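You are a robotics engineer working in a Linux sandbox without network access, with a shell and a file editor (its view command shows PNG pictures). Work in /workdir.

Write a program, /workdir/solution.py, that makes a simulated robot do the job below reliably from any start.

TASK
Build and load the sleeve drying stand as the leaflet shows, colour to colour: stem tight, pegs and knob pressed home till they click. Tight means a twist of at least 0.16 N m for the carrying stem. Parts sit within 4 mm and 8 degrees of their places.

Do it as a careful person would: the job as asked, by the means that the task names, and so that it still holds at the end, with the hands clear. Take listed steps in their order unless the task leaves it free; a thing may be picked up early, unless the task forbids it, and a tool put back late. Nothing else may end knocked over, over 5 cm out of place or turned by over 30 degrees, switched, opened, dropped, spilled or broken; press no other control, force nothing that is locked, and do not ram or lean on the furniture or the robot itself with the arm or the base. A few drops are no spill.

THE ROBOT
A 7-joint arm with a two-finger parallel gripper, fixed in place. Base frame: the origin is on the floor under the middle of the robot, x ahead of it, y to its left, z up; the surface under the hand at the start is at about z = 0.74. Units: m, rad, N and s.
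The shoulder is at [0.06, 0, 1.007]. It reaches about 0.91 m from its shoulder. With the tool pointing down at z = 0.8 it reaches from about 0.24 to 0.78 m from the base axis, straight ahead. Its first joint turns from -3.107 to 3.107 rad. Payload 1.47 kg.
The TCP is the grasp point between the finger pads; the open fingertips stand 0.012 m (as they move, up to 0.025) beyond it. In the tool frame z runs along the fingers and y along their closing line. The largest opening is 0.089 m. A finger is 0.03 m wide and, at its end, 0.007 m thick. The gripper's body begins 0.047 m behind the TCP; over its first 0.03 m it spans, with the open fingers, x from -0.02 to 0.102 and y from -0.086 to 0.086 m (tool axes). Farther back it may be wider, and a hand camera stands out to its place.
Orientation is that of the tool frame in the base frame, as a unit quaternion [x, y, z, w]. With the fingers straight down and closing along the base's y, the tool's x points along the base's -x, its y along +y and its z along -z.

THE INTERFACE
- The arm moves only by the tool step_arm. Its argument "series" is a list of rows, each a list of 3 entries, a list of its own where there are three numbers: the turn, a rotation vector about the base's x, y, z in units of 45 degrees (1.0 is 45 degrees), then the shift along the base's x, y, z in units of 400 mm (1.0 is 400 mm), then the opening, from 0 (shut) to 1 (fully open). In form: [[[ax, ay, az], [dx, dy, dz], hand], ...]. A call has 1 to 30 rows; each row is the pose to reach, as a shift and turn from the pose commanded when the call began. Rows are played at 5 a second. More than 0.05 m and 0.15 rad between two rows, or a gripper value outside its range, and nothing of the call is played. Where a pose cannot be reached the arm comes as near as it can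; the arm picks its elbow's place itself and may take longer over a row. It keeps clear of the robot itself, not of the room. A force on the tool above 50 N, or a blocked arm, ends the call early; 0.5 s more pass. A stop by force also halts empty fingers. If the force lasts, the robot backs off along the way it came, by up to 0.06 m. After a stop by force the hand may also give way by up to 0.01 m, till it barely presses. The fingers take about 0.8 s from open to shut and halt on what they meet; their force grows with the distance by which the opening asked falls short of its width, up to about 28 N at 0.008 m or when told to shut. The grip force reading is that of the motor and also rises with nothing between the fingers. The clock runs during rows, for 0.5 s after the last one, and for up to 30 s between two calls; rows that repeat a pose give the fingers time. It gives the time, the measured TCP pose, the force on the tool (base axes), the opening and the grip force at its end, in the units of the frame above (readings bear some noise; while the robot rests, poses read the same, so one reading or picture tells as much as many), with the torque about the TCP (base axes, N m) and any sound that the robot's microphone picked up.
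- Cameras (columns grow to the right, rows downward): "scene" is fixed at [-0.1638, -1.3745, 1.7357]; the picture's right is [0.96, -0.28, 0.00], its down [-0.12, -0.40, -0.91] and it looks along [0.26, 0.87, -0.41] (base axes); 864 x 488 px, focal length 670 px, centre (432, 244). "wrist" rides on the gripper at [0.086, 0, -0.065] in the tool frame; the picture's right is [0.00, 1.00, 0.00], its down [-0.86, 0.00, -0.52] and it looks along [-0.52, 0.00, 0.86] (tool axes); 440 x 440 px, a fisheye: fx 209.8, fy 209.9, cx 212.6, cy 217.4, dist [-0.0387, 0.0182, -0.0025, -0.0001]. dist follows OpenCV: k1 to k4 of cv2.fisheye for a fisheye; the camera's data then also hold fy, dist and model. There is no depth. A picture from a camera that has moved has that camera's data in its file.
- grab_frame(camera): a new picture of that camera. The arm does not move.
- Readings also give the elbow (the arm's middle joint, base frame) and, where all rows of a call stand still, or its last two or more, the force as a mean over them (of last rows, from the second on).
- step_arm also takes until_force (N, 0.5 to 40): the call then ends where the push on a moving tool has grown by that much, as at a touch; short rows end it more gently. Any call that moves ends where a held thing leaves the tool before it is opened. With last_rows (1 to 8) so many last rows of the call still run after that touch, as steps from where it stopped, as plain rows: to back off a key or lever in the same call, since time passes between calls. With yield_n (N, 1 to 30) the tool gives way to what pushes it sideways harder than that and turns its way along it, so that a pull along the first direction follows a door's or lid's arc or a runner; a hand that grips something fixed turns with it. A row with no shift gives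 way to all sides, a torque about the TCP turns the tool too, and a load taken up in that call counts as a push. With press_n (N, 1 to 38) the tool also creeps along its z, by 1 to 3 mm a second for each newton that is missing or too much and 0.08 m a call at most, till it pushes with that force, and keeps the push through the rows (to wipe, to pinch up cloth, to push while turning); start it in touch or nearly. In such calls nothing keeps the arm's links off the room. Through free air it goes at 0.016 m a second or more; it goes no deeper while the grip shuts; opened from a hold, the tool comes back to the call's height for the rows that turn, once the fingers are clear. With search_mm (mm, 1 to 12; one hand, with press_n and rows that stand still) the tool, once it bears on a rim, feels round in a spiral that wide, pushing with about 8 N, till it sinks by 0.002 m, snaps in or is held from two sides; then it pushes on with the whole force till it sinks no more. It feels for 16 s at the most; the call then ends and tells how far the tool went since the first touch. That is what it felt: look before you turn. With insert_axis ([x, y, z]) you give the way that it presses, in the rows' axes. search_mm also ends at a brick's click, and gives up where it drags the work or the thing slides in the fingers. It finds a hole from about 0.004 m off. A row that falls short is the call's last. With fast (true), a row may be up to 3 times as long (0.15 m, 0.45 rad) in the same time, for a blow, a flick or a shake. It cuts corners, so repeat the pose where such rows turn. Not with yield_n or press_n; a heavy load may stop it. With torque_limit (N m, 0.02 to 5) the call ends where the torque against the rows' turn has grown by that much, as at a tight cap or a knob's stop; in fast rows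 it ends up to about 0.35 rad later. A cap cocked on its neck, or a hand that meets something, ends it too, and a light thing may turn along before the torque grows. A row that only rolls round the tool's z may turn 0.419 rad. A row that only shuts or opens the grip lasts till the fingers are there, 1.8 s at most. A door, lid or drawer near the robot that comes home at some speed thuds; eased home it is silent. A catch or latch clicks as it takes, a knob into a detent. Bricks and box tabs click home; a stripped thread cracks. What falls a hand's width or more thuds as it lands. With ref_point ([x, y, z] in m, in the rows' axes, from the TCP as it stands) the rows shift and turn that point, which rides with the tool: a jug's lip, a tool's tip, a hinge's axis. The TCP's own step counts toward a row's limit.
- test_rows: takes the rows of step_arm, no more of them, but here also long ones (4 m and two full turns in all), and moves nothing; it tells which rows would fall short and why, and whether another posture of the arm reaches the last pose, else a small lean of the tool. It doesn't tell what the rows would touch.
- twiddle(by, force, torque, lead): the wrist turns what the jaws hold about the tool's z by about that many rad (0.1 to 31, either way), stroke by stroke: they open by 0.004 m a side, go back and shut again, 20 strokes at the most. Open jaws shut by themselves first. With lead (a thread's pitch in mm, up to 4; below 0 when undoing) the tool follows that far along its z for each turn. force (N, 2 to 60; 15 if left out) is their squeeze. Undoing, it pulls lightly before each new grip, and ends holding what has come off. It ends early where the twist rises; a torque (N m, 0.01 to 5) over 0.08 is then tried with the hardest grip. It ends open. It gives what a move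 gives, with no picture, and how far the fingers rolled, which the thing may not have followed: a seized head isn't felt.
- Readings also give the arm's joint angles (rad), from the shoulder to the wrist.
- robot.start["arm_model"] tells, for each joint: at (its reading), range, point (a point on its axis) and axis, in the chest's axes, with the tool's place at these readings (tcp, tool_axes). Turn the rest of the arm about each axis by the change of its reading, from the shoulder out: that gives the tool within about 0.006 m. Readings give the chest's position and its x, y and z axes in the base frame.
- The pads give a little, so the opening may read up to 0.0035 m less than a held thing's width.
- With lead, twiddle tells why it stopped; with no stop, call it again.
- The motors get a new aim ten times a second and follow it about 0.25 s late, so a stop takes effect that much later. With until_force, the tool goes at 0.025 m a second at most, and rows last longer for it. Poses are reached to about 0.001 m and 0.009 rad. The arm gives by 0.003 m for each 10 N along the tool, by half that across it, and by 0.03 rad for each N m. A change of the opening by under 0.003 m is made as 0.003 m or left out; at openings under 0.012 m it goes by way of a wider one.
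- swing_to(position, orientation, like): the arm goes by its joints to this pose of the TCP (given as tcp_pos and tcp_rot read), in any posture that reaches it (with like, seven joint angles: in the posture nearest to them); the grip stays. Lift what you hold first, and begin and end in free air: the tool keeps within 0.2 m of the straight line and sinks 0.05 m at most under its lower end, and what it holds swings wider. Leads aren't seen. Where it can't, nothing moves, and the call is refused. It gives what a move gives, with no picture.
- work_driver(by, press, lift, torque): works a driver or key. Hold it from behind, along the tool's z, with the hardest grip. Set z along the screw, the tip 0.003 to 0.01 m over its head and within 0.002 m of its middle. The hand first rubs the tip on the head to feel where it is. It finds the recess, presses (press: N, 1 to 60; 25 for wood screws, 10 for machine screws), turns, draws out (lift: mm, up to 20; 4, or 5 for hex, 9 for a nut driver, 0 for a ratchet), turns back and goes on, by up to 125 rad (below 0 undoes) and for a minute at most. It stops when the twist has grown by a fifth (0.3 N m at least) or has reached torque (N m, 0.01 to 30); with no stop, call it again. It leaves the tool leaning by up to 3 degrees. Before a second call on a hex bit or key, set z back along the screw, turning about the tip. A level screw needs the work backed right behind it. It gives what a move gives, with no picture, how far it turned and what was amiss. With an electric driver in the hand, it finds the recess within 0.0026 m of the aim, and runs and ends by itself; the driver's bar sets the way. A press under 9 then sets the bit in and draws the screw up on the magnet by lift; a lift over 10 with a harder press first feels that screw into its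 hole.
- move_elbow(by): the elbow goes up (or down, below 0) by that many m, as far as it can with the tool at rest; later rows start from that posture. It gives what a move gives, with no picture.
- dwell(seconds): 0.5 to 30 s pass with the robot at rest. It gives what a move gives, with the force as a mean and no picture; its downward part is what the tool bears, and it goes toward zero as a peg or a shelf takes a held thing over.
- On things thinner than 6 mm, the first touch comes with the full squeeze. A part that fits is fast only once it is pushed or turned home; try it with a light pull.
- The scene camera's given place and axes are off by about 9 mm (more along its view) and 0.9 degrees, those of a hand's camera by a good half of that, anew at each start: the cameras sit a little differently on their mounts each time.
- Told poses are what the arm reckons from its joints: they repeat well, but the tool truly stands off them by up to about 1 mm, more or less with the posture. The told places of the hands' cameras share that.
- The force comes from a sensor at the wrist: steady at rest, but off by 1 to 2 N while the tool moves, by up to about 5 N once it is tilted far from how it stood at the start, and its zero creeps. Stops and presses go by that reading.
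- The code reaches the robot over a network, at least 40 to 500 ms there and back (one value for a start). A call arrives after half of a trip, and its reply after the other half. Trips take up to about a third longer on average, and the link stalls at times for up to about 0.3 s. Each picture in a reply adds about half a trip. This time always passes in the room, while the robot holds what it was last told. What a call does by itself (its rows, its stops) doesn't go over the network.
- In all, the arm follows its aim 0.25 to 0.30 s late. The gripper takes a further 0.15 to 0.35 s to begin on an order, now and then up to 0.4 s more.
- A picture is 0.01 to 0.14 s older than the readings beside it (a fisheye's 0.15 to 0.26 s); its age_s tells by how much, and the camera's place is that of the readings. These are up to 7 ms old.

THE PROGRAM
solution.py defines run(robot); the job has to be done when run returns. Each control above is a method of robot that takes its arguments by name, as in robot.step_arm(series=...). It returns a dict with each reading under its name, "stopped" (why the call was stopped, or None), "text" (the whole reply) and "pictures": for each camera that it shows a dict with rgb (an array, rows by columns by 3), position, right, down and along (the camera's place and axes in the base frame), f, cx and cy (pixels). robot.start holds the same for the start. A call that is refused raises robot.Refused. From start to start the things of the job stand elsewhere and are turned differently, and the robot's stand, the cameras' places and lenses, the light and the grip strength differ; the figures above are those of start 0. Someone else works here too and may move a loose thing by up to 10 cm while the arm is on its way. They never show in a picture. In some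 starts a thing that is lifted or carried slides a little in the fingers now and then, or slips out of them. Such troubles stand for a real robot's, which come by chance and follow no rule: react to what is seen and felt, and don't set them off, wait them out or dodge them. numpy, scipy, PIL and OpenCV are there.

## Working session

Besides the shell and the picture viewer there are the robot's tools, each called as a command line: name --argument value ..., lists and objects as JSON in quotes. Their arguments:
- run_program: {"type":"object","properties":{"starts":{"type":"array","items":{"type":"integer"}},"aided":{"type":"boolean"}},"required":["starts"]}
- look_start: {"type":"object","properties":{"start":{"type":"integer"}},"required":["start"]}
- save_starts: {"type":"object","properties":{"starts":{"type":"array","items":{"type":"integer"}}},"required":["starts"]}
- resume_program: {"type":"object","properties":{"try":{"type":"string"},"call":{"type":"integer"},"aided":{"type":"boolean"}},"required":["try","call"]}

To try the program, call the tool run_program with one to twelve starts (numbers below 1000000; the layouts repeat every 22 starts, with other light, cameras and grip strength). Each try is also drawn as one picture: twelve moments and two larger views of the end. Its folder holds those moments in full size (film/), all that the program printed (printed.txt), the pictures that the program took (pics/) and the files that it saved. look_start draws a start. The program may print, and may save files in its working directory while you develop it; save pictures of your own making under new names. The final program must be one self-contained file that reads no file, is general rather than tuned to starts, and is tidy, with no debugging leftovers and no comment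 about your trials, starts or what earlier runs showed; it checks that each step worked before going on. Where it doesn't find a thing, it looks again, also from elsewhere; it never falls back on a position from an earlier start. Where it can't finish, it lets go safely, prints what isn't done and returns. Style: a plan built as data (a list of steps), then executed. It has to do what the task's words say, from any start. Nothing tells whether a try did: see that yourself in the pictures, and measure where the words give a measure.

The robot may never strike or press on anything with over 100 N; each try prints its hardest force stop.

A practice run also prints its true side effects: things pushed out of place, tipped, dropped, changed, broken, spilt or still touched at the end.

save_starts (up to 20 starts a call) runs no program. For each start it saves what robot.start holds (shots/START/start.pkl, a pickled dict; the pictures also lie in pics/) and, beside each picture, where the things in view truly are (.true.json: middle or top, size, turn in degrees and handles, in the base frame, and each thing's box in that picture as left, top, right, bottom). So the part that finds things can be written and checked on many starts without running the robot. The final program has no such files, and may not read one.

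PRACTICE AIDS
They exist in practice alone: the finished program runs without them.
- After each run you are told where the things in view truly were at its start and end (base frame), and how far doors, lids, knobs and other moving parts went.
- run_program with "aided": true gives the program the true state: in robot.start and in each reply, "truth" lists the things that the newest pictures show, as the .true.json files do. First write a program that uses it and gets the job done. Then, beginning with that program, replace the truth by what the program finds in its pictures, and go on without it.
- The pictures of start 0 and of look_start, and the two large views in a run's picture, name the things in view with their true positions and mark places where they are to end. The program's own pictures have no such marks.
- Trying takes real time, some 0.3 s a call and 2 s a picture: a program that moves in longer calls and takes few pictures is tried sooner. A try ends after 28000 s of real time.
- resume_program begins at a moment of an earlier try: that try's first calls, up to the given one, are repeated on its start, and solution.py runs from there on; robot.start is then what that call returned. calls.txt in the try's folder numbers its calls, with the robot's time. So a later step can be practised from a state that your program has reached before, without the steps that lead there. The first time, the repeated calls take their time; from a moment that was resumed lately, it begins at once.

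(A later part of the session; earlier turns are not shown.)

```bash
                note("grip", part.name, "cost %.1f" % cost, "margin", margin, "leans", lean_of(part.frame @ grip) / DEG, lean_of(grip) / DEG)  # DEV
                self.pick(part, grip, margin)
                return True
        return False

    def pick(self, part, grip, margin):
        arm, world, before = self.arm, self.world, part.frame
        arm.set_opening(part.kind.width * MM + 2 * margin)
        self.travel(before @ grip @ pose(-STAND_OFF * Z))
        view, tilt = self.look(), 0.3 if axis_of(before)[2] > 0.99999 else 1
        frame, sure = world.judge(part, [view], before, (1.5, 1.5, 0.3, tilt, tilt, 2), (5, 3, 2, 1.5, 1.5))
        note("pick", part.name, "sure %.2f" % sure, (place_of(frame) - place_of(before)) / MM)  # DEV
        if sure < 0.6 * part.sure or norm(place_of(frame) - place_of(before)) > 4 * MM:
            part.lose()
            raise Trouble(f"the {part.name} is not where it was")
        part.frame, tool = frame, frame @ grip
        if any(norm(other.last_seen - part.middle) < 0.2 for other in world.notice_changes([view], part)):
            raise Trouble(f"something near the {part.name} has moved")
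        self.move(tool @ pose(-STAND_OFF * Z), 1.5 * MM)
        if self.feel(place_of(tool) - place_of(arm.tool), 4) and norm(place_of(tool) - place_of(arm.tool)) > 3 * MM:
            note("  met", (place_of(arm.tool) - place_of(tool)) / MM, arm.reading["stopped"][:40])  # DEV
            part.lose()
            self.move(tool @ pose(-STAND_OFF * Z))
            raise Trouble(f"the fingers met something on the way to the {part.name}")
        self.move(tool, 0.9 * MM)
        arm.set_opening(0)
        note("  held %.1f" % (arm.width / MM), (place_of(arm.tool) - place_of(tool)) / MM, arm.reading["contact_force"])  # DEV
        if abs(arm.width / MM - part.kind.width + 1) > 4:
            part.lose()
            self.let_go()
            raise Trouble(f"the fingers did not close on the {part.name} as expected")
        self.held, self.in_hand = part, centred(part, inv(arm.tool) @ frame)
        part.frame = part.last_seen = None

    def let_go(self):
        """Opens the fingers a little and draws the hand up."""
        if self.held:
            self.held.frame, self.held = self.held_frame, None
        self.arm.set_opening(self.arm.width + 9 * MM)
        self.move(nudged(self.arm.tool, STAND_OFF * Z), 5 * MM)

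    def set_down(self):
        """Sets the held part down on a free spot; failing that, on whatever is under it."""
        part = self.held
        for goal in self.planner.resting_goals(part):
            cost, frame, _ = self.planner.placing(part, inv(self.in_hand), goal)
            if np.isfinite(cost):
                self.travel(nudged(frame, HOVER * Z) @ inv(self.in_hand))
                break
        for _ in range(4):
            if self.feel(-0.1 * Z, 3):
                break
        self.let_go()
        part.lose()
        note("set down", part.name, part.last_seen / MM)  # DEV

    def move_aside(self, part):
        """Carries a part to a free spot; tells whether it could be taken hold of."""
        self.locate(part)
        if any(self.try_pick(part, goal) for goal in self.planner.resting_goals(part)):
            self.set_down()
            return True
        return False

    def make_room(self, part):
        """Moves aside the nearest loose part that may be in the hand's way."""
        others = [other for other in self.world.parts if other is not part and other.frame is not None
                  and not other.mounted and norm((other.middle - part.middle)[:2]) < 0.13]
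        return any(self.move_aside(other) for other in sorted(others, key=lambda other: norm(other.middle - part.middle)))

    def fetch(self, part, goal):
        """Takes hold of the part for the goal, turning it over or freeing it first if need be."""
        for _ in range(4):
            if self.try_pick(part, goal):
                return
            if not (self.move_aside(part) or self.make_room(part)):
                break
            self.find_the_lost()
        raise Trouble(f"no way was found to take hold of the {part.name}")


def centred(part, frame):
    """A part's frame in the tool's, with its axis brought midway between the pads."""
    middle = apply(frame, part.shape.middle[None])[0]
    flat = unit(axis_of(frame) * [1, 0, 1])
    turn = unit(np.cross(axis_of(frame), flat)) * angle_between(axis_of(frame), flat)
    return pose(middle * [1, 0, 1], turn) @ pose(-middle) @ frame


class Job(Worker):
    """Puts the parts on the stand."""

    def __init__(self, robot):
        super().__init__(robot)
        self.placed = {}        # the part that sits at each step's seat

    def seat(self, step, height=None):
        height = KINDS[step.kind].seat if height is None else height
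        return self.world.foot @ pose(np.r_[self.world.sockets.get(step.socket, (0, 0)), height] * MM)

    def goal(self, step):
        kind = KINDS[step.kind]
        return Goal(equivalents(kind, self.seat(step, kind.rest)), (kind.entry - kind.rest) * MM + HOVER, kind.slide * MM)

    def lower_end(self, part, frame):
        return min(apply(frame, np.outer([0, 2], part.shape.middle)), key=lambda end: end[2])

    def off_seat(self, step, part, frame):
        """How far the part is from its seat: sideways, in height, and in tilt."""
        middle = apply(frame, part.shape.middle[None])[0] - place_of(self.seat(step)) - part.shape.middle
        upright = abs(axis_of(frame)[2]) if part.kind.either_end else axis_of(frame)[2]
        return norm(middle[:2]), middle[2], np.arccos(min(upright, 1))

    def on_seat(self, step, part, frame, rise=3 * MM):
        sideways, height, tilt = self.off_seat(step, part, frame)
        return sideways < 3.8 * MM and -3 * MM < height < rise and tilt < 6 * DEG

    # ---- putting on

    def aim(self, step, height_known):
        """Brings the held part over its seat and looks at both.

        Returns its frame at rest there, how far over that it is let go, and the place where it enters.
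        """
        part, world, goal = self.held, self.world, self.goal(step)
        for _ in range(4):
            cost, frame, gap = self.planner.placing(part, inv(self.in_hand), goal)
            if np.isinf(cost):
                raise Trouble(f"the {part.name} cannot be put on in this grip")
            self.travel(nudged(frame, goal.approach * Z) @ inv(self.in_hand))
            picture, expected = self.look().picture, self.held_frame
            seen = in_fingers(part, self.view_of(picture, hide_load=False), expected, height_known)
            self.in_hand, view = inv(self.arm.tool) @ seen, self.view_of(picture)
            slid = self.lower_end(part, seen) - self.lower_end(part, expected)
            note("  slid", slid @ view.tool[:3, :3] / MM, turn_between(expected, seen) @ view.tool[:3, :3] / DEG, truth_of(part, seen))  # DEV
            correction = world.seat_in_view(view, self.seat(step))
            if correction is None:
                world.find_foot(self.look_around(place_of(world.foot), 0.3))
                goal = self.goal(step)
            elif norm(turn_between(expected, seen)) < 5 * DEG:
                frame = correction @ frame
                entry = self.lower_end(part, frame) + (part.kind.entry - part.kind.rest) * MM * Z
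                if part.shape is PEG:
                    plate = world.plate_in_view([view], correction)
                    holes = apply(plate, np.c_[SOCKETS, [4] * 4] * MM)
                    hole = holes[norm(holes - entry, axis=1).argmin()]
                    note("  hole", (hole - entry) / MM, turn_between(world.foot, plate)[2] / DEG)  # DEV
                    entry += (hole - entry) * max(0, 1 - 0.5 * MM / norm(hole - entry))
                return frame, gap, entry
        raise Trouble(f"the {part.name} could not be lined up with its seat")

    def line_up(self, point):
        """Shifts the held part's lower end over the point, at its height."""
        for _ in range(3):
            miss = (point - self.lower_end(self.held, self.held_frame)) * [1, 1, 0]
            if norm(miss) > 0.3 * MM:
                self.unhindered(self.arm.move(nudged(self.arm.tool, miss), 0.002))

    def sink_to(self, level, stride=0.004):
        """Lowers the held part's lower end to that level; tells whether it got there without a touch."""
        return not self.feel((level - self.lower_end(self.held, self.held_frame)[2]) * Z, 3.5, stride)

    def enter(self, entry, rest, level):
        """Lowers the held part through the entry towards the level over its rest, till it touches.

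        A peg that enters the plate beside its socket turns the plate back on its way.
        """
        if not self.sink_to(entry[2] + 0.007):
            return
        self.line_up(entry)
        aside = norm((entry - rest)[:2]) > 0.6 * MM and self.held.shape is PEG
        free = self.sink_to(entry[2] - (0.003 if aside else 0.006), 0.0015)
        if aside and self.lower_end(self.held, self.held_frame)[2] < entry[2] - 1.5 * MM:
            stud = place_of(self.world.foot)
            for share in steps(0, 1, 0.01 / norm((entry - rest)[:2]))[1:]:
                ray = (entry + share * (rest - entry) - stud) * [1, 1, 0]
                self.line_up(stud + unit(ray) * norm((rest - stud)[:2]))
            free = True
        if free:
            self.sink_to(level)

    def put_on(self, step):
        """Lowers the held part onto its seat; after a miss it looks again, and then feels for the opening."""
        part, kind, arm = self.held, self.held.kind, self.arm
        depth = (kind.entry - kind.rest) * MM
        enough = depth - 0.02 if kind.slide else min(depth / 2, 6.5 * MM)
        rim_turns = part.shape is PEG and not any(other.kind == "peg" for other in self.placed)
        arm.clicked = False
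        for count, (offset, search) in enumerate(TRIES):
            frame, gap, entry = self.aim(step, height_known=count > 0)
            rest = self.lower_end(part, frame)

            def height():
                return (self.lower_end(part, self.held_frame) - rest)[2]

            offset = offset * MM * unit(np.cross(arm.tool[:3, 1], Z))
            level = rest[2] + (gap or -0.005)
            self.move(nudged(frame, entry - rest + offset + HOVER * Z) @ inv(self.in_hand), 0.8 * MM)
            self.enter(entry + offset, rest + offset, level)
            note("  put", kind.name, "h %.1f" % (height() / MM), "depth %.0f gap %.0f" % (depth / MM, gap / MM), (self.lower_end(part, self.held_frame) - rest)[:2] / MM, truth_of(part, self.held_frame))  # DEV
            if height() < enough:
                return
            inside = depth - 0.015 < height() < depth - 2.5 * MM and part.shape is PEG or height() < depth - 0.008
            if not inside:
                self.in_hand = inv(arm.tool) @ nudged(self.held_frame, (depth - height()) * Z)
            for width in [2] * inside or [search, 2] * (search > 0 and not rim_turns):
                stopped = arm.stand(5, press_n=8, search_mm=width, insert_axis=[0, 0, -1])
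                self.check_hold()
                note("  search", width, "h %.1f" % (height() / MM), (self.lower_end(part, self.held_frame) - rest)[:2] / MM, str(stopped)[:60])  # DEV
                if height() < enough or (stopped and part.shape in (STEM, KNOB) and "two sides" in stopped):
                    return
                if height() > depth - 2 * MM:
                    break
            self.move(nudged(arm.tool, (depth + HOVER - height()) * Z))
        raise Trouble(f"the {part.name} did not go onto its seat")

    # ---- fastening

    def push_down(self, force):
        """Pushes straight down; the aim slants inward, since the arm gives outward under the load."""
        start = self.arm.tool
        self.feel((0.37 * self.planner.inward(start) - Z) * (force / 1400 + 0.008), force, 0.002)
        note("  push", force, self.arm.clicked, (place_of(self.arm.tool) - place_of(start)) / MM)  # DEV

    def press(self, step, part):
        """Presses a peg or the knob till it clicks: in the grip first, then harder with the shut fingertips."""
        arm = self.arm
        if self.held:
            if lean_of(arm.tool) < 20 * DEG and not arm.clicked:
                self.push_down(26)
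            part.fast = arm.clicked
            self.let_go()
        for force in (36, 40):
            if not part.fast:
                top = apply(self.seat(step, part.kind.rest), 2 * part.shape.middle[None])[0]
                tool = self.planner.from_above(top, 0, part)
                self.travel(nudged(tool, 0.03 * Z))
                arm.set_opening(0)
                self.move(nudged(tool, 0.02 * Z), 1 * MM)
                arm.clicked = False
                if not self.feel(-0.025 * Z, 3) or place_of(arm.tool)[2] > place_of(tool)[2] + 4 * MM:
                    self.let_go()
                    raise Trouble(f"the {part.name} is not ready to be pressed")
                self.push_down(force)
                part.fast = arm.clicked
                self.let_go()
        if not part.fast:
            raise Trouble(f"the {part.name} did not click")

    def screw(self, step, part):
        """Screws the stem down till it is tight; if it seizes at once, it is cocked and is undone again."""
        arm = self.arm
        if self.held and lean_of(arm.tool) > 2 * DEG:
            self.let_go()
        if not self.held:
            tool = self.planner.from_above(place_of(self.seat(step, part.kind.rest + 74)), 0.027, part)
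            arm.set_opening(0.04)
            self.travel(nudged(tool, STAND_OFF * Z))
            self.move(nudged(tool, STAND_OFF * Z), 1 * MM)
            self.feel(place_of(tool) - place_of(arm.tool), 4)
        self.held, part.frame = None, self.seat(step)
        for _ in range(8):
            stopped = arm.call("twiddle", by=12, force=20, torque=STEM_TORQUE, lead=1.25)
            part.turned += arm.reading.get("fingers rolled", 0)
            note("  twiddle", part.turned, place_of(arm.tool) / MM, stopped)  # DEV
            if "torque asked" in str(stopped):
                part.fast = part.turned > 12
                if part.fast:
                    break
                arm.call("twiddle", by=-part.turned - 3, force=40, lead=-1.25)
                part.turned = 0
            elif part.turned > 60:
                break
        self.let_go()
        if not part.fast:
            raise Trouble("the stem did not get tight")

    # ---- checking

    def seated(self, step, part, views):
        seat = self.seat(step)
        if part.shape is PLATE:
            part.frame = seat
            seat = self.world.plate_in_view(views)
        frame, sure = self.world.judge(part, views, seat, (1, 1, 1, 1, 1, 1), (4, 3, 2, 1.5))
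        note("  seated?", part.name, "sure %.2f" % sure, (place_of(frame) - place_of(seat)) / MM, turn_between(self.seat(step), frame) / DEG, truth_of(part, frame))  # DEV
        part.frame = self.seat(step)
        return (sure > 0.45 and self.on_seat(step, part, frame, (3 + (not part.fast) * (part.kind.rest - part.kind.seat)) * MM)
                and (part.shape is not PLATE or norm(turn_between(part.frame, frame)) < 5 * DEG))

    def check(self, step, views):
        """Makes sure that the step's part sits in its place; if these views leave doubt, from more sides."""
        part = self.placed[step]
        if not (self.seated(step, part, views) or self.seated(step, part, self.look_around(part.middle, 0.22, 20))):
            del self.placed[step]
            part.mounted = part.fast = False
            part.lose()
            raise Trouble(f"the {part.name} is not on its seat")

    # ---- the steps

    def part_for(self, step):
        free = [part for part in self.world.parts if part.kind.name == step.kind and not part.mounted
                and (part.colour == step.socket or part.colour not in MARK_COLOURS)]
        return min(free, key=lambda part: np.inf if part.frame is None else norm(part.middle - place_of(self.seat(step))))

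    def clear_the_stand(self, wanted):
        """Takes stray parts off the foot."""
        for part in self.world.parts:
            if part is not wanted and not part.mounted and part.frame is not None:
                if (np.abs(apply(inv(self.world.foot), part.middle[None])[0, :2]) < (0.072, 0.1)).all():
                    self.move_aside(part)
                    self.find_the_lost()

    def attempt(self, step):
        if step not in self.placed:
            self.find_the_lost()
            part = self.part_for(step)
            self.clear_the_stand(part)
            self.locate(part)
            if part.shape is PLATE or not self.on_seat(step, part, part.frame, (3 + part.kind.rest - part.kind.seat) * MM):
                self.fetch(part, self.goal(step))
                self.put_on(step)
            self.placed[step], part.mounted = part, True
        part = self.placed[step]
        try:
            if step.fastening:
                getattr(self, step.fastening)(step, part)
        finally:
            if self.held:
                self.let_go()
            self.check(step, [self.look()])

    def perform(self, step):
        """Attempts a step a few times; tells whether it is done."""
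        for _ in range(3):
            try:
                if self.held:
                    self.set_down()
                self.attempt(step)
                note("done", step, self.arm.reading["time"])  # DEV
                return True
            except Trouble as trouble:
                print(f"{step}: {trouble}")
        return False

    def execute(self, plan):
        """Works through the stages; returns the steps that are not done."""
        for number, stage in enumerate(plan):
            left = [step for step in stage if step not in self.placed]
            for _ in range(3):
                left = [step for step in left if not self.perform(step)]
            if left:
                return left + sum(plan[number + 1:], [])
        return []

    def inspect(self):
        """Looks the stand over from all sides; tells whether all that shows is still in its place."""
        views = self.look_around(place_of(self.world.foot) + 0.05 * Z, 0.28)
        try:
            for step in list(self.placed):
                if step.kind in ("knob", "sleeve"):
                    self.check(step, views)
        except Trouble as trouble:
            print(trouble)
            return False
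        return True


def run(robot):
    job = Job(robot)
    left = sum(PLAN, [])
    try:
        job.learn_the_bench()
        for _ in range(2):
            left = job.execute(PLAN)
            if left or job.inspect():
                break
        if job.held:
            job.set_down()
    except Trouble as trouble:
        print(trouble)
    print("Not done: " + ", ".join(map(str, left)) if left else "The stand is built and loaded.")
E
sed -i 's/^    fast: bool = False .*/&\n    turned: float = 0           # how far it has been screwed on/' src/e_world.py
cat > src/z_dev.py <<'E'


TRUTH = []
def note(*a):
    print(*[np.round(x, 1 if np.abs(x).max() > 1.01 else 2).tolist() if isinstance(x, (np.ndarray, np.floating)) else x for x in a], flush=True)


def truth_of(part, frame=None):
    frame = part.frame if frame is None else frame
    m = apply(frame, part.shape.middle[None])[0]
    c = [t for t in TRUTH if part.kind.name in t['name'] and (part.colour not in MARK_COLOURS or part.colour in t['name'])]
    if not c: return ''
    t = min(c, key=lambda t: norm(t['centre'] - m))
    return 'T%s t%d' % (((t['centre'] - m) / MM).round().astype(int).tolist(), t.get('tilt', -1))


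_run = run
def run(robot):
    import pickle, traceback, os, re, time, resource
    strip = lambda o: dict(o, pictures={k: dict(v, rgb=cv2.imencode('.png', v['rgb'])[1]) for k, v in (o.get('pictures') or {}).items() if k == 'wrist'})
    out = open('log.pkl', 'wb'); count = [0]
    def keep(*row): pickle.dump(row, out); out.flush(); count[0] += row[0] != 'start'
    keep('start', {}, strip(robot.start))
    rng = np.random.default_rng(int(robot.start['pictures']['wrist']['rgb'].sum()) + SEED) if robot.start.get('pictures') else None
    jobs = []; init = Job.__init__
    def spy_init(s, r): init(s, r); jobs.append(s)
    Job.__init__ = spy_init
    first = rng.choice(FIRST) if FIRST else 0
    state = dict(held=None, left=None, drops=0, kinds=set())
    class Spy:
        start = robot.start; Refused = robot.Refused
        def __getattr__(s, name):
            def f(**kw):
                J = jobs[0]; drop = False
                if J.held is not state['held']:
                    state.update(held=J.held, left=None)
                    if J.held and len(J.placed) >= first and rng.random() < DROP and state['drops'] < DROPS: state['left'] = rng.integers(1, 6)
                try: o = getattr(robot, name)(**kw)
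                except robot.Refused as e:
                    keep(name, kw, str(e)); raise
                if state['left'] is not None and name in ('step_arm', 'swing_to') and not o['stopped'] and not J.held.mounted:
                    state['left'] -= 1
                    if state['left'] == 0:
                        state['left'] = None; state['drops'] += 1; w = min(1, (o['grip_width'] + 0.012) / 0.0889)
                        v = rng.normal(size=3) * [1, 1, 0] * (0.011 if o['tcp_pos'][2] > 0.96 else 0.0007) / 0.4; v = v.clip(-0.07, 0.07)
                        robot.step_arm(series=[[[0, 0, 0], (v * k).tolist(), w] for k in (1, 2, 3, 4)])
                        o = dict(robot.step_arm(series=[[[0, 0, 0], [0, 0, 0.0], w]] * 3), stopped='the held thing left the tool')
                        print('   [INJECTED drop of %s at %s]' % (J.held.name, o['tcp_pos']))
                keep(name, kw, strip(o))
                if o.get('truth'): TRUTH[:] = o['truth']
                if o.get('heard') and 'snap' not in str(o['heard']): print('   [call %d heard %s]' % (count[0], o['heard']))
                return o
            return f
    global note
    plain = note
    note = lambda *a: plain('%4d' % count[0], *a)
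    import sys, io
    real = sys.stdout; sys.stdout = open('notes.txt', 'w', buffering=1)
    try: _run(Spy())
    except Exception: traceback.print_exc(file=sys.stdout)
    finally:
        u = resource.getrusage(0); print('cpu %.0f s, %.0f MB' % (u.ru_utime, u.ru_maxrss / 1e3))
        sys.stdout.close(); sys.stdout = real; print(''.join(open('notes.txt').readlines()[-2:-1])[:150])
E
cat > build.sh <<'E'
cat src/[a-g]_*.py src/z_dev.py > solution.py; echo "SEED, DROP, DROPS, FIRST = ${1:-0, 0, 0, []}" >> solution.py; cp solution.py dev.py; python3 -m py_compile solution.py
E
sh build.sh; cat det.sh; cat t_det.py; python3 t5.py
```

```text
sh build.sh
export OMP_NUM_THREADS=1; (python3 t_det.py 0 1 3 4 6 9 > v/o1.txt 2>&1 & python3 t_det.py 11 12 15 16 19 20 > v/o2.txt 2>&1; wait); cat v/o1.txt v/o2.txt
import dev as M,time,sys
from dev import *
from data import *
np.set_printoptions(suppress=True,linewidth=200,precision=3)
sel=sys.argv[1:]; M.DEBUG='-v' in sel; sel=[s for s in sel if s!='-v']
for r in RUNS:
    if sel and r.split('start')[1] not in sel: continue
    V,T,B,st=calibrated(r,M); t=time.time(); W=World(); V=V[1:]
    W.learn_fixtures(V,B); W.find_foot(V); W.read_marks(V)
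    f=np.array(one(T,'stem')[0]['centre'])+[-.085,.34,0]; f[2]=0.749
    print(r[9:],'foot',((place_of(W.foot)-f)*1000).round(1),'leaf y %.0f'%((W.fixtures[2].frame[1,3]-f[1])*1000),end=' ')
    out=[]
    for p in W.parts:
        ok=W.search(p,V)
        if not ok: out.append(p.name+' MISSING'); continue
        c=[x for x in T if p.kind.name in x['name'] and (p.colour not in MARK_COLOURS or p.colour in x['name'])]
        c=min(c,key=lambda x:norm(x['centre']-p.middle)); e=(p.middle-c['centre'])*1000; tilt=np.degrees(np.arccos(abs(axis_of(p.frame)[2]) if p.kind.either_end else axis_of(p.frame)[2]))
        bad=abs(e).max()>1.6 or abs(tilt-c['tilt'])>2.5 
        out.append('%s%.0f'%(p.name[0]+p.kind.name[0],p.sure*100)+(' !%s %.0f/%d'%(e.round(1),tilt,c['tilt']) if bad else ''))
    print('    ',' '.join(out),'%.0fs'%(time.time()-t))
    pickle.dump(W,open('v/world_%s.pkl'%r.split('start')[1],'wb'))
plate    0.5, 0.5,-0.5 |  0.5,-0.5 |  0.5,-0.5 |  0.4,-0.5 |  0.5,-0.5 | -0.0,-6.0 |  0.4,-0.0 0.0s
stem     0.0, 0.7,-0.0 |  0.3,-0.4 |  0.3,-0.2 | -0.7, 1.2 |  1.0,-1.6 | -3.5,-5.1 | -5.6,-0.3 0.0s
knob    -0.5, 0.8, 0.0 | -0.8,-0.0 | -0.9, 0.2 | -2.3, 1.4 |  0.7,-1.3 | -0.4,-8.8 | -0.7,-0.1 0.0s
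peg     -0.9, 0.7,-0.0 | -1.3, 0.4 | -1.4, 0.6 | -2.2, 2.4 | -0.2,-1.4 |  1.4,-5.1 | -1.0,-0.0 0.0s
peg     -0.7, 0.5,-0.0 |  0.1,-3.0 | -1.3, 0.5 | -2.1, 0.0 |  4.5,-2.0 |  1.1,-7.0 | -1.5, 0.0 0.0s
peg     -1.3,-0.0,-0.0 | -1.9,-0.3 | -2.3, 0.2 | -3.2, 1.8 |  4.3,-2.5 |  1.9,-8.5 | -2.2,-0.1 0.0s
peg     -1.0, 0.5,-0.0 |  0.2,-3.0 | -1.3, 0.4 | -1.5, 0.0 | -0.0,-2.1 |  3.0,-8.5 | -1.3, 0.0 0.0s
collar  -0.1, 0.4, 0.0 |  0.1,-0.8 | -1.0, 0.8 | -2.4, 1.5 |  2.8,-2.6 |  0.0,-0.7 | -0.9, 0.1 0.0s
collar  -0.9, 0.5,-0.0 | -0.4,-0.4 | -0.6,-0.2 | -2.8, 1.9 |  1.9,-2.5 | -0.5,-0.4 |  0.2,-1.1 0.0s
collar  -0.3, 0.2, 0.0 |  1.1,-3.0 | -1.3, 0.6 | -3.0, 2.5 |  2.8,-3.1 |  0.2,-1.6 | -1.0, 0.1 0.0s
collar  -1.1, 0.5,-0.0 | -1.1, 0.0 | -1.3, 0.2 | -1.5, 0.0 |  0.6,-1.5 | -1.1,-0.1 | -0.1,-0.9 0.0s
sleeve  -0.7, 0.0,-0.0 | -0.9, 0.7 | -1.6, 0.7 | -2.1, 2.2 | -0.3,-2.0 |  1.8,-6.3 | -0.7,-0.0 0.0s
sleeve  -0.2, 0.7,-0.0 | -0.0, 0.1 | -0.6, 0.3 | -1.4, 1.8 |  0.7,-2.1 | -0.4, 0.1 | -0.3, 0.0 0.0s
sleeve  -1.1, 0.2, 0.0 | -0.4,-0.1 | -1.3,-0.2 | -1.6, 0.0 | -0.1,-2.2 |  1.3,-7.0 | -0.9, 0.0 0.0s
sleeve  -0.2, 0.2,-0.0 |  0.6, 0.6 | -1.3, 0.7 | -1.6, 2.2 |  0.2,-1.7 |  1.6,-7.0 |  0.9, 0.1 0.0s
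```

```bash
cd /workdir; ls; ls src v runs | head -150; wc -l src/*; cat build.sh det.sh
```

```text
__pycache__
build.sh
cal.pkl
data.py
det.sh
dev.py
mont.py
old
pics
pr.sh
replay.py
runs
shots
show.py
solution.py
src
start0
t1.py
t2.py
t3.py
t4.py
t5.py
t_cal.py
t_col.py
t_det.py
t_leaf.py
t_plan.py
truth.py
v
runs:
003_start3
004_start18
005_start0
005_start13
006_start13
007_start13
008_start13
009_start13
010_start13
011_start0
011_start11
011_start16
011_start4
012_start1
012_start12
012_start15
012_start19
012_start20
012_start3
012_start6
012_start9
013_start13
014_start1
014_start10
014_start2
014_start5
014_start7
014_start8
015_start2
015_start24
015_start25
015_start26
015_start27
015_start29
015_start30
015_start32
015_start35
015_start36
015_start39
015_start8
016_start24
016_start39
016_start8

src:
a_geometry.py
b_arm.py
c_camera.py
d_shapes.py
e_world.py
f_plan.py
g_job.py
x_carry.py
x_probe.py
x_survey.py
z_dev.py

v:
a.png
b.png
held13.pkl
lens13.pkl
o1.txt
o2.txt
s0.png
s1.png
w0.png
w1.png
world_0.pkl
world_1.pkl
world_11.pkl
world_12.pkl
world_15.pkl
world_16.pkl
world_19.pkl
world_20.pkl
world_3.pkl
world_4.pkl
world_6.pkl
world_9.pkl
   159 src/a_geometry.py
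   156 src/b_arm.py
   201 src/c_camera.py
   277 src/d_shapes.py
   292 src/e_world.py
   178 src/f_plan.py
   559 src/g_job.py
    58 src/x_carry.py
    24 src/x_probe.py
    20 src/x_survey.py
    63 src/z_dev.py
  1987 total
cat src/[a-g]_*.py src/z_dev.py > solution.py; echo "SEED, DROP, DROPS, FIRST = ${1:-0, 0, 0, []}" >> solution.py; cp solution.py dev.py; python3 -m py_compile solution.py
sh build.sh
export OMP_NUM_THREADS=1; (python3 t_det.py 0 1 3 4 6 9 > v/o1.txt 2>&1 & python3 t_det.py 11 12 15 16 19 20 > v/o2.txt 2>&1; wait); cat v/o1.txt v/o2.txt
```

```bash
cd /workdir; cat src/a_geometry.py src/b_arm.py src/c_camera.py
```

```text
"""Builds and loads the sleeve drying stand.

The wrist camera surveys the work board and calibrates itself on the wood grain. Shape models
of the parts are fitted to its pictures. The leaflet's steps are listed as data and then
executed: each part is looked at again, picked with a collision-checked grip, measured in the
fingers, put on its seat, fastened and checked.
"""
from dataclasses import dataclass, field
from functools import lru_cache
from itertools import permutations, product

import cv2
import numpy as np
from numpy.linalg import inv, norm
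from scipy.ndimage import map_coordinates
from scipy.optimize import least_squares
from scipy.spatial.transform import Rotation

MM = 0.001
DEG = np.pi / 180
X, Y, Z = np.eye(3)
TABLE_Z = 0.74
DEBUG = False  # DEV


class Trouble(Exception):
    """An attempt did not work; the message tells why."""


# ------------------------------------------------------------------------------- geometry

def unit(v):
    return v / (norm(v, axis=-1, keepdims=True) + 1e-12)


def pose(shift=(0, 0, 0), turn=(0, 0, 0)):
    """4 x 4 poses from shifts and rotation vectors."""
    shift, turn = np.broadcast_arrays(np.asarray(shift, float), np.asarray(turn, float))
    out = np.zeros(shift.shape[:-1] + (4, 4))
    matrices = Rotation.from_rotvec(turn.reshape(-1, 3).copy()).as_matrix()
    out[..., :3, :3] = matrices.reshape(shift.shape + (3,))
    out[..., :3, 3] = shift
    out[..., 3, 3] = 1
    return out


def spin(axis, angles):
    return pose(turn=np.multiply.outer(angles, axis))


def place_of(frame):
    return frame[..., :3, 3]


def axis_of(frame):
    return frame[..., :3, 2]


def apply(frame, points):
    return points @ np.swapaxes(frame[..., :3, :3], -1, -2) + frame[..., None, :3, 3]


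def nudged(frame, shift=(0, 0, 0), turn=(0, 0, 0)):
    """The frame shifted, and turned about its own origin, both in the outer axes."""
    return pose(place_of(frame) + shift, turn) @ pose(-place_of(frame)) @ frame


def turn_between(start, end):
    return Rotation.from_matrix(end[..., :3, :3] @ np.swapaxes(start[..., :3, :3], -1, -2)).as_rotvec()


def angle_between(a, b):
    return np.arccos(np.clip((unit(a) * unit(b)).sum(-1), -1, 1))


def lean_of(tools):
    return angle_between(axis_of(tools), -Z)


def steps(low, high, spacing):
    return np.linspace(low, high, int(np.ceil(abs(high - low) / spacing)) + 1)


def grid(*axes):
    return np.stack(np.meshgrid(*axes, indexing="ij"), -1)


def circle(count):
    angles = np.arange(count) * 2 * np.pi / count
    return np.c_[np.cos(angles), np.sin(angles), np.zeros(count)]


@dataclass
class Solid:
    """A box, or a cylinder round its z axis, given by its middle and half sizes."""
    frame: np.ndarray
    half: np.ndarray
    round: bool = False

    def at(self, frame):
        return Solid(frame @ self.frame, self.half, self.round)

    def local(self, points):
        return (points - place_of(self.frame)) @ self.frame[:3, :3]

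    def distance(self, points):
        x, y, z = np.moveaxis(np.abs(self.local(points)), -1, 0)
        if self.round:
            gaps = np.array([np.hypot(x, y) - self.half[0], z - self.half[2]])
        else:
            gaps = np.array([x - self.half[0], y - self.half[1], z - self.half[2]])
        return np.sqrt((np.maximum(gaps, 0) ** 2).sum(0)) + np.minimum(gaps.max(0), 0)

    def hides(self, eye, points, grow):
        """Which sight lines from the eye to the points cross the solid, grown by so much."""
        start, half = self.local(eye), self.half + grow
        ray = self.local(points) - start + 1e-12
        ends = np.array([(-half - start) / ray, (half - start) / ray])
        enter, leave = ends.min(0), ends.max(0)
        if self.round:
            a, b = (ray[..., :2] ** 2).sum(-1), ray[..., :2] @ start[:2]
            root = np.sqrt(np.maximum(b * b - a * (start[:2] @ start[:2] - half[0] ** 2), 0))
            enter[..., :2], leave[..., :2] = ((-b - root) / a)[..., None], ((root - b) / a)[..., None]
        return np.maximum(enter.max(-1), 0) < np.minimum(leave.min(-1), 1)

    def skin(self, spacing):
        """Points spread over the surface."""
        cells = grid(*(steps(-1, 1, spacing / (half + 1e-9)) for half in self.half)).reshape(-1, 3)
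        cells = cells[np.abs(cells).max(1) > 0.999]
        if self.round:
            cells[:, :2] = unit(cells[:, :2]) * np.abs(cells[:, :2]).max(1, keepdims=True)
        return apply(self.frame, cells * self.half)


def box(x, y, z):
    """A box from its spans in mm."""
    low, high = np.sort([x, y, z]).T * MM
    return Solid(pose((low + high) / 2), (high - low) / 2)


def drum(radius, low, high, x=0, y=0):
    """An upright cylinder from measures in mm."""
    solid = box((x - radius, x + radius), (y - radius, y + radius), (low, high))
    solid.round = True
    return solid


def clearance(solids, points):
    """Each point's distance to the nearest solid; exact up to 5 cm."""
    flat = points.reshape(-1, 3)
    low, high = flat.min(0, initial=9) - 0.05, flat.max(0, initial=-9) + 0.05
    nearest = np.full(points.shape[:-1], 0.05)
    for solid in solids:
        reach = np.abs(solid.frame[:3, :3]) @ solid.half
        if (place_of(solid.frame) + reach > low).all() and (place_of(solid.frame) - reach < high).all():
            nearest = np.minimum(nearest, solid.distance(points))
    return nearest


# ------------------------------------------------------------------------------- the robot

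FULL_OPENING = 0.0889
POINTING_DOWN = spin(Y, np.pi)
GAZE = np.array([-np.sin(20 * DEG), 0, np.cos(20 * DEG)])    # middle of the wrist camera's free view
EYE = np.array([0.086, 0, -0.065])
HAND_BODY = [box((-23, 25), (-52, 52), (-80, -46)), box((-37, 37), (-52, 52), (-150, -80)),
             box((-55, -33), (-25, 25), (-115, -77))]
CAMERA_BODY = [box((80, 110), (-15, 15), (-93, -61)), box((37, 95), (-7, 7), (-125, -85))]


def fingertip(width):
    """How far the fingertips stand beyond the TCP; they swing on 55 mm links."""
    return np.sqrt(0.055 ** 2 - (width / 2 - 0.009) ** 2) - 0.03004


def fingers(width):
    """Solids in the tool frame, two of each: fingertips, fingers, inner links and outer links."""
    y, z = width / 2 / MM, fingertip(width) / MM
    shapes = [(15, (y, y + 8), (z - 6, z)), (15, (y, y + 14), (z - 43, z - 6)),
              (17, (y + 4, y + 24), (-70, z - 43)), (11, (y + 24, 55 + 0.72 * y), (-75, z - 53))]
    return [box((-x, x), np.multiply(span, side), length) for x, span, length in shapes for side in (1, -1)]


@lru_cache
def hand_skin(width):
    """Points on the hand, each with the gap that it should keep."""
    solids = fingers(width) + HAND_BODY + CAMERA_BODY
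    spacing = [7, 7, 9, 9] + [14] * (len(solids) - 4)
    gaps = [0, 0, 0, 0, 2, 2, 2, 2, 2, 4] + [7] * (len(solids) - 10)
    clouds = [solid.skin(s * MM) for solid, s in zip(solids, spacing)]
    return np.vstack(clouds), np.repeat(gaps, [len(cloud) for cloud in clouds]) * MM


class Kinematics:
    def __init__(self, start):
        model, chest = start["arm_model"], np.array(start["chest position"])
        self.zero = np.array(model["at"])
        self.low, self.high = np.array(model["range"]).T + [[0.2], [-0.2]]
        self.points = np.array(model["point"]) + chest
        self.axes = unit(np.array(model["axis"]))
        self.tool = pose(np.array(model["tcp"]) + chest,
                         Rotation.from_matrix(np.transpose(model["tool_axes"])).as_rotvec())
        self.shoulder = self.points[0]

    def forward(self, joints):
        """Tool poses, and each joint's place and axis, for rows of joint angles."""
        frame, places, axes = np.tile(np.eye(4), (len(joints), 1, 1)), [], []
        for point, axis, angles in zip(self.points, self.axes, (joints - self.zero).T):
            places.append(frame[:, :3, :3] @ point + place_of(frame))
            axes.append(frame[:, :3, :3] @ axis)
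            frame = frame @ pose(point, np.outer(angles, axis)) @ pose(-point)
        return frame @ self.tool, np.stack(places, 1), np.stack(axes, 1)

    def solve(self, tools, joints=None):
        """Joint angles for tool poses, elbow up unless started elsewhere, and which are reached."""
        if joints is None:
            wrist = place_of(tools) - 0.25 * axis_of(tools) - self.shoulder
            joints = np.tile([0, 0.2, 0, 1.7, 0, 1.2, 0], (len(tools), 1))
            joints[:, 0] = np.arctan2(wrist[:, 1], wrist[:, 0])
            rest = inv(self.forward(joints)[0]) @ tools
            joints[:, 6] = np.arctan2(rest[:, 1, 0] - rest[:, 0, 1], rest[:, 0, 0] + rest[:, 1, 1])
        for _ in range(30):
            now, places, axes = self.forward(joints)
            error = np.hstack([place_of(tools) - place_of(now), 0.3 * turn_between(now, tools)])
            if np.abs(error).max() < 0.1 * MM:
                break
            rates = np.concatenate([np.cross(axes, place_of(now)[:, None] - places), 0.3 * axes], 2)
            damped = np.swapaxes(rates, 1, 2) @ rates + 1e-4 * np.eye(6)
            change = (rates @ np.linalg.solve(damped, error[..., None]))[..., 0]
            change /= np.maximum(1, np.abs(change).max(1, keepdims=True) / 0.3)
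            joints = np.clip(joints + change, self.low, self.high)
        return joints, (norm(error, axis=1) < 0.5 * MM) & (joints[:, 3] > 0.45)

    def arm_clearance(self, solids, joints):
        """Gap between the solids and the wrist and forearm."""
        tools, places, _ = self.forward(joints)
        flange = place_of(tools) - 0.19 * axis_of(tools)
        shares = np.linspace(0, 1, 6)[:, None, None]
        line = [a + shares * (b - a) for a, b in ((flange, places[:, 5]), (places[:, 5], places[:, 3]))]
        grown = [Solid(s.frame, s.half + 0.06, s.round) for s in solids]
        return clearance(grown, np.vstack(line)).min(0)


class Arm:
    """Moves the robot and keeps its newest readings."""

    def __init__(self, robot):
        self.robot = robot
        self.kinematics = Kinematics(robot.start)
        self.reading = robot.start
        self.opening = 1.0
        self.clicked = False

    @property
    def tool(self):
        return pose(self.reading["tcp_pos"], Rotation.from_quat(self.reading["tcp_rot"]).as_rotvec())

    @property
    def joints(self):
        return np.array(self.reading["joint angles"])

    @property
    def width(self):
        return max(self.reading["grip_width"], 0)

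    def call(self, control, **arguments):
        """Calls a control; returns why it stopped, or None."""
        try:
            self.reading = getattr(self.robot, control)(**arguments)
        except self.robot.Refused as refusal:
            raise Trouble(f"{control} was refused: {refusal}") from None
        self.clicked |= any(word in str(self.reading.get("heard")) for word in ("snap", "click"))
        return self.reading["stopped"]

    def play(self, turns, shifts, **options):
        series = [[(turn / (45 * DEG)).tolist(), (shift / 0.4).tolist(), self.opening]
                  for turn, shift in zip(turns, shifts)]
        return self.call("step_arm", series=series, **options)

    def move(self, goal, stride=0.03, **options):
        """A straight move, eased at both ends."""
        shift, turn = place_of(goal) - place_of(self.tool), turn_between(self.tool, goal)
        count = int(min(30, max(norm(shift) / stride, norm(turn) / 0.09) + 2))
        shares = (1 - np.cos(np.linspace(0, np.pi, count + 1)[1:, None])) / 2
        return self.play(shares * turn, shares * shift, **options)

    def feel(self, shift, force, stride=0.004):
        """Goes slowly by the shift; tells whether a push of that force ended it."""
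        count = int(min(30, norm(shift) / stride + 1))
        shares = np.linspace(0, 1, count + 1)[1:, None]
        return bool(self.play(np.zeros((count, 3)), shares * shift, until_force=force))

    def stand(self, rows, **options):
        return self.play(np.zeros((rows, 3)), np.zeros((rows, 3)), **options)

    def set_opening(self, width):
        self.opening = float(np.clip(width / FULL_OPENING, 0, 1))
        self.stand(1)
        self.stand(2)

    def swing(self, goal, joints):
        return self.call("swing_to", position=place_of(goal).tolist(), like=joints.tolist(),
                         orientation=Rotation.from_matrix(goal[:3, :3]).as_quat().tolist())

    def picture(self):
        self.call("dwell", seconds=0.5)
        return self.robot.grab_frame(camera="wrist")["pictures"]["wrist"]


def viewpoints(target, bearing, slant, distance):
    """Tool poses from which the camera sees the target, from that bearing and slant."""
    turned = spin(Z, bearing - np.pi) @ spin(Y, 20 * DEG - slant) @ POINTING_DOWN
    return pose(target) @ turned @ pose(-EYE - np.multiply.outer(distance, GAZE))


# ------------------------------------------------------------------------------- pictures

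@dataclass
class Lens:
    """What has been learnt about the wrist camera: turn, shift, focal length, middle, bend."""
    errors: np.ndarray = field(default_factory=lambda: np.zeros(10))
    balance: np.ndarray = field(default_factory=lambda: np.ones(3, np.float32))


class View:
    """A wrist picture with the geometry of the camera."""

    def __init__(self, picture, lens, tool, width, load=()):
        self.picture, self.lens, self.tool = picture, lens, tool
        self.rgb = cv2.GaussianBlur(picture["rgb"].astype(np.float32), (0, 0), 0.6)
        self.told = pose(picture["position"])
        self.told[:3, :3] = np.transpose([picture[name] for name in ("right", "down", "along")])
        self.adjust()
        rows, columns = self.rgb.shape[:2]
        rays = self.rays(grid(np.arange(0, rows, 2.0), np.arange(0, columns, 2.0))[..., ::-1])
        blocked = rays @ axis_of(self.frame) < np.cos(60 * DEG)
        for solid, grow in [(s, 2 * MM) for s in fingers(width) + list(load)] + [(HAND_BODY[0], 5 * MM)]:
            blocked |= solid.at(tool).hides(self.eye, self.eye + rays, grow)
        self.free = cv2.resize(np.float32(~blocked), (columns, rows))

    def adjust(self):
        """Takes over the newest calibration."""
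        errors, told = self.lens.errors, self.picture
        self.frame = self.told @ pose(errors[3:6], errors[:3])
        self.eye = place_of(self.frame)
        self.focal = np.array([told["f"], told["fy"]]) * (1 + errors[6])
        self.middle = np.array([told["cx"], told["cy"]]) + errors[7:9]
        self.bend = np.r_[np.add(told["dist"], [errors[9], 0, 0, 0])[::-1], 1]
        self.maps = {}

    def project(self, points):
        local = (points - self.eye) @ self.frame[:3, :3]
        across = np.sqrt(local[..., 0] ** 2 + local[..., 1] ** 2) + 1e-12
        angle = np.arctan2(across, local[..., 2])
        scale = angle * np.polyval(self.bend, angle ** 2) / across
        return self.middle + self.focal * local[..., :2] * scale[..., None]

    def rays(self, pixels):
        flat = (pixels - self.middle) / self.focal
        angle = radius = norm(flat, axis=-1, keepdims=True)
        for _ in range(5):
            angle = radius / np.polyval(self.bend, angle ** 2)
        return np.concatenate([unit(flat) * np.sin(angle), np.cos(angle)], -1) @ self.frame[:3, :3].T

    def on_level(self, pixels, height):
        rays = self.rays(pixels)
        return self.eye + rays * (height - self.eye[2]) / rays[..., 2:]

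    def likeness(self, colour):
        """For each pixel, from 0 to 1, how well it matches the named colour."""
        if colour not in self.maps:
            self.maps = {colour: likeness(self.rgb * self.lens.balance, colour)}
        return self.maps[colour]

    def hint(self, colour):
        """The likeness; for greys, only where it stands out from its surroundings."""
        if colour not in GREYS:
            return self.likeness(colour)
        around = cv2.medianBlur(self.picture["rgb"], 41).astype(np.float32)
        contrast = np.abs(np.log((self.rgb + 6) / (around + 6))).max(-1)
        return self.likeness(colour) * np.clip(contrast / 0.12 - 0.6, 0, 1)


def read(image, pixels, method=cv2.INTER_LINEAR):
    """The image's values at these pixel places; 0 outside it."""
    flat = pixels.reshape(-1, 2).astype(np.float32)
    block = np.resize(flat, (len(flat) // 256 + 1, 256, 2))
    values = cv2.remap(image, block, None, method).reshape((-1,) + image.shape[2:])
    return values[:len(flat)].reshape(pixels.shape[:-1] + image.shape[2:])


BOARD_RGB = np.array([150, 119, 82])
# Colours as ranges of: redness, log(red / green); warmth, log(green / blue);
# light, log(brightness / the board's); and depth, green - blue.
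COLOURS = {
    "wood": dict(redness=(0.10, 0.36), warmth=(0.20, 0.62), light=(-0.9, 0.8)),
    "yellow": dict(redness=(0.0, 0.38), warmth=(0.33, 9), depth=(62, 999)),
    "green": dict(redness=(-0.6, 0.04), warmth=(0.14, 0.85), light=(-1.2, 9), depth=(0, 80)),
    "blue": dict(redness=(-0.9, -0.02), warmth=(-0.7, 0.02), light=(-1.0, 9)),
    "pink": dict(redness=(0.2, 0.75), warmth=(-0.4, 0.14), light=(-1.2, 9)),
    "red": dict(redness=(0.56, 9), warmth=(0.0, 0.65), light=(-1.5, 9)),
    "pale": dict(redness=(-0.03, 0.19), warmth=(-0.04, 0.28), light=(-0.45, 9)),
    "dark": dict(redness=(-0.3, 0.2), warmth=(-0.3, 0.28), light=(-9, -0.2)),
    "steel": dict(redness=(-0.2, 0.4), warmth=(-0.2, 0.9), light=(-9, -0.12)),
}
GREYS = ("pale", "steel")


def likeness(rgb, colour):
    red, green, blue = np.moveaxis(rgb + 6, -1, 0)
    measures = dict(redness=(np.log(red / green), 0.08), warmth=(np.log(green / blue), 0.12),
                    light=(np.log((rgb.max(-1) + 6) / 156), 0.25), depth=(green - blue, 20))
    inside = [np.minimum(measures[name][0] - low, high - measures[name][0]) / measures[name][1]
              for name, (low, high) in COLOURS[colour].items()]
    return np.clip(0.5 + np.min(inside, 0), 0, 1).astype(np.float32)


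def colours_at(views, points):
    """The middle colour that the views show at each point, and where any of them sees it."""
    pixels = [view.project(points) for view in views]
    seen = np.array([read(view.free, at) > 0.9 for view, at in zip(views, pixels)])
    colours = np.array([read(view.rgb, at) for view, at in zip(views, pixels)])
    colours[~seen] = 999
    middle = (np.maximum(seen.sum(0), 1) - 1) // 2
    median = np.take_along_axis(np.sort(colours, 0), middle[None, ..., None], 0)[0]
    return median * views[0].lens.balance, seen.any(0)


def find_rectangle(points, evidence, size, border):
    """The level rectangle with most evidence inside and least round it, and its score up to 1."""
    spacing = norm(points[1, 0] - points[0, 0])
    count = int((norm(size) / 2 + border) / spacing)
    offsets = grid(*[np.arange(-count, count + 1) * spacing] * 2)
    best = (None, -np.inf)
    for yaw in np.arange(-90, 90, 2) * DEG:
        beyond = (np.abs(offsets @ spin(Z, yaw)[:2, :2]) - np.divide(size, 2)).max(-1)
        inner, outer = beyond < 0, (beyond >= 0) & (beyond < border)
        kernel = np.float32(inner / inner.sum() - outer / outer.sum())
        scores = cv2.filter2D(np.float32(evidence), -1, kernel, borderType=cv2.BORDER_CONSTANT)
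        if scores.max() > best[1]:
            best = (pose(points.reshape(-1, 3)[scores.argmax()], yaw * Z), scores.max())
    return best


def find_board(views):
    points = grid(steps(0.1, 1.0, 0.01), steps(-0.8, 0.8, 0.01), [TABLE_Z + 0.009])[:, :, 0]
    colours, seen = colours_at(views, points)
    return find_rectangle(points, (likeness(colours, "wood") - 0.5) * seen, (0.34, 0.8), 0.035)


def grain(view, points):
    """The picture's fine pattern as it falls on these points, and where that is bare wood."""
    at = view.project(points)
    wood = cv2.morphologyEx(view.likeness("wood"), cv2.MORPH_CLOSE, np.ones((7, 7))) * view.free
    usable = (read(wood, at) > 0.5) & (norm(points - view.eye, axis=-1) < 0.42)
    level = read(np.log(view.rgb.mean(2) + 10), at, cv2.INTER_CUBIC)
    pattern = cv2.GaussianBlur(level, (0, 0), 1.2) - cv2.GaussianBlur(level, (0, 0), 3.6)
    return pattern, cv2.erode(np.uint8(usable), np.ones((9, 9)))


def grain_matches(views, board, reach, size=40):
    """Patches of wood grain seen twice: view and pixel of each sighting, and the match's weight."""
    points = grid(steps(-0.18, 0.18, MM), steps(-0.41, 0.41, MM), [0])[:, :, 0] @ board[:3, :3].T + place_of(board)
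    patterns, usable = zip(*(grain(view, points) for view in views))
    for i, j in product(*(range(reach, n - size - reach, size * 2 // 3) for n in points.shape[:2])):
        patch = np.s_[i:i + size, j:j + size]
        middle = points[patch].mean((0, 1))
        seeing = sorted((k for k in range(len(views)) if usable[k][patch].all()),
                        key=lambda k: norm(views[k].eye - middle))
        for k in seeing[1:]:
            scores = cv2.matchTemplate(patterns[k][i - reach:i + size + reach, j - reach:j + size + reach],
                                       patterns[seeing[0]][patch], cv2.TM_CCOEFF_NORMED)
            a, b = np.unravel_index(scores.argmax(), scores.shape)
            if scores[a, b] < 0.55 or min(a, b) == 0 or max(a, b) == 2 * reach:
                continue
            peak = scores[a - 1:a + 2, b - 1:b + 2].astype(float)
            slope = np.array([peak[2, 1] - peak[0, 1], peak[1, 2] - peak[1, 0]]) / 2
            skew = (peak[0, 2] + peak[2, 0] - peak[0, 0] - peak[2, 2]) / 4
            sharpness = np.array([[2 * peak[1, 1] - peak[0, 1] - peak[2, 1], skew],
                                  [skew, 2 * peak[1, 1] - peak[1, 0] - peak[1, 2]]])
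            if np.linalg.eigvalsh(sharpness)[0] > 0.005:
                offset = np.array([a, b]) - reach + np.linalg.solve(sharpness, slope)
                yield ((seeing[0], k),
                       (views[seeing[0]].project(middle), views[k].project(middle + board[:3, :2] @ offset * MM)),
                       np.linalg.cholesky(sharpness / 0.15).T @ board[:2, :2].T)


def calibrate(views, board):
    """Adjusts the lens till the views agree on the wood grain; returns the board at its true height."""
    lens, rough = views[0].lens, board
    colours, seen = colours_at(views, apply(board, box((-130, 130), (-350, 350), (0, 0)).skin(0.02)))
    lens.balance = np.float32(lens.balance * BOARD_RGB / np.median(colours[seen], 0))
    spread = np.array([0.01] * 3 + [0.005] * 3 + [0.02, 3, 3, 0.02, 0.005])

    def adopt(values):
        lens.errors = values[:10] * spread[:10]
        for view in views:
            view.adjust()
        return nudged(rough, Z * values[10] * spread[10])

    def disagreement(values):
        height, spots = place_of(adopt(values))[2], np.zeros(pixels.shape)
        for k, view in enumerate(views):
            spots[pairs == k] = view.on_level(pixels[pairs == k], height)[:, :2]
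        return np.r_[(weights @ (spots[:, 0] - spots[:, 1])[..., None]).ravel() / (0.2 * MM), values]

    values = np.zeros(11)
    for reach in (12, 4):
        matches = list(grain_matches(views, adopt(values), reach))
        if len(matches) < 30:
            raise Trouble("the board's grain is too faint to check the camera on")
        pairs, pixels, weights = map(np.array, zip(*matches))
        values = least_squares(disagreement, values, loss="soft_l1").x
    return adopt(values)
```

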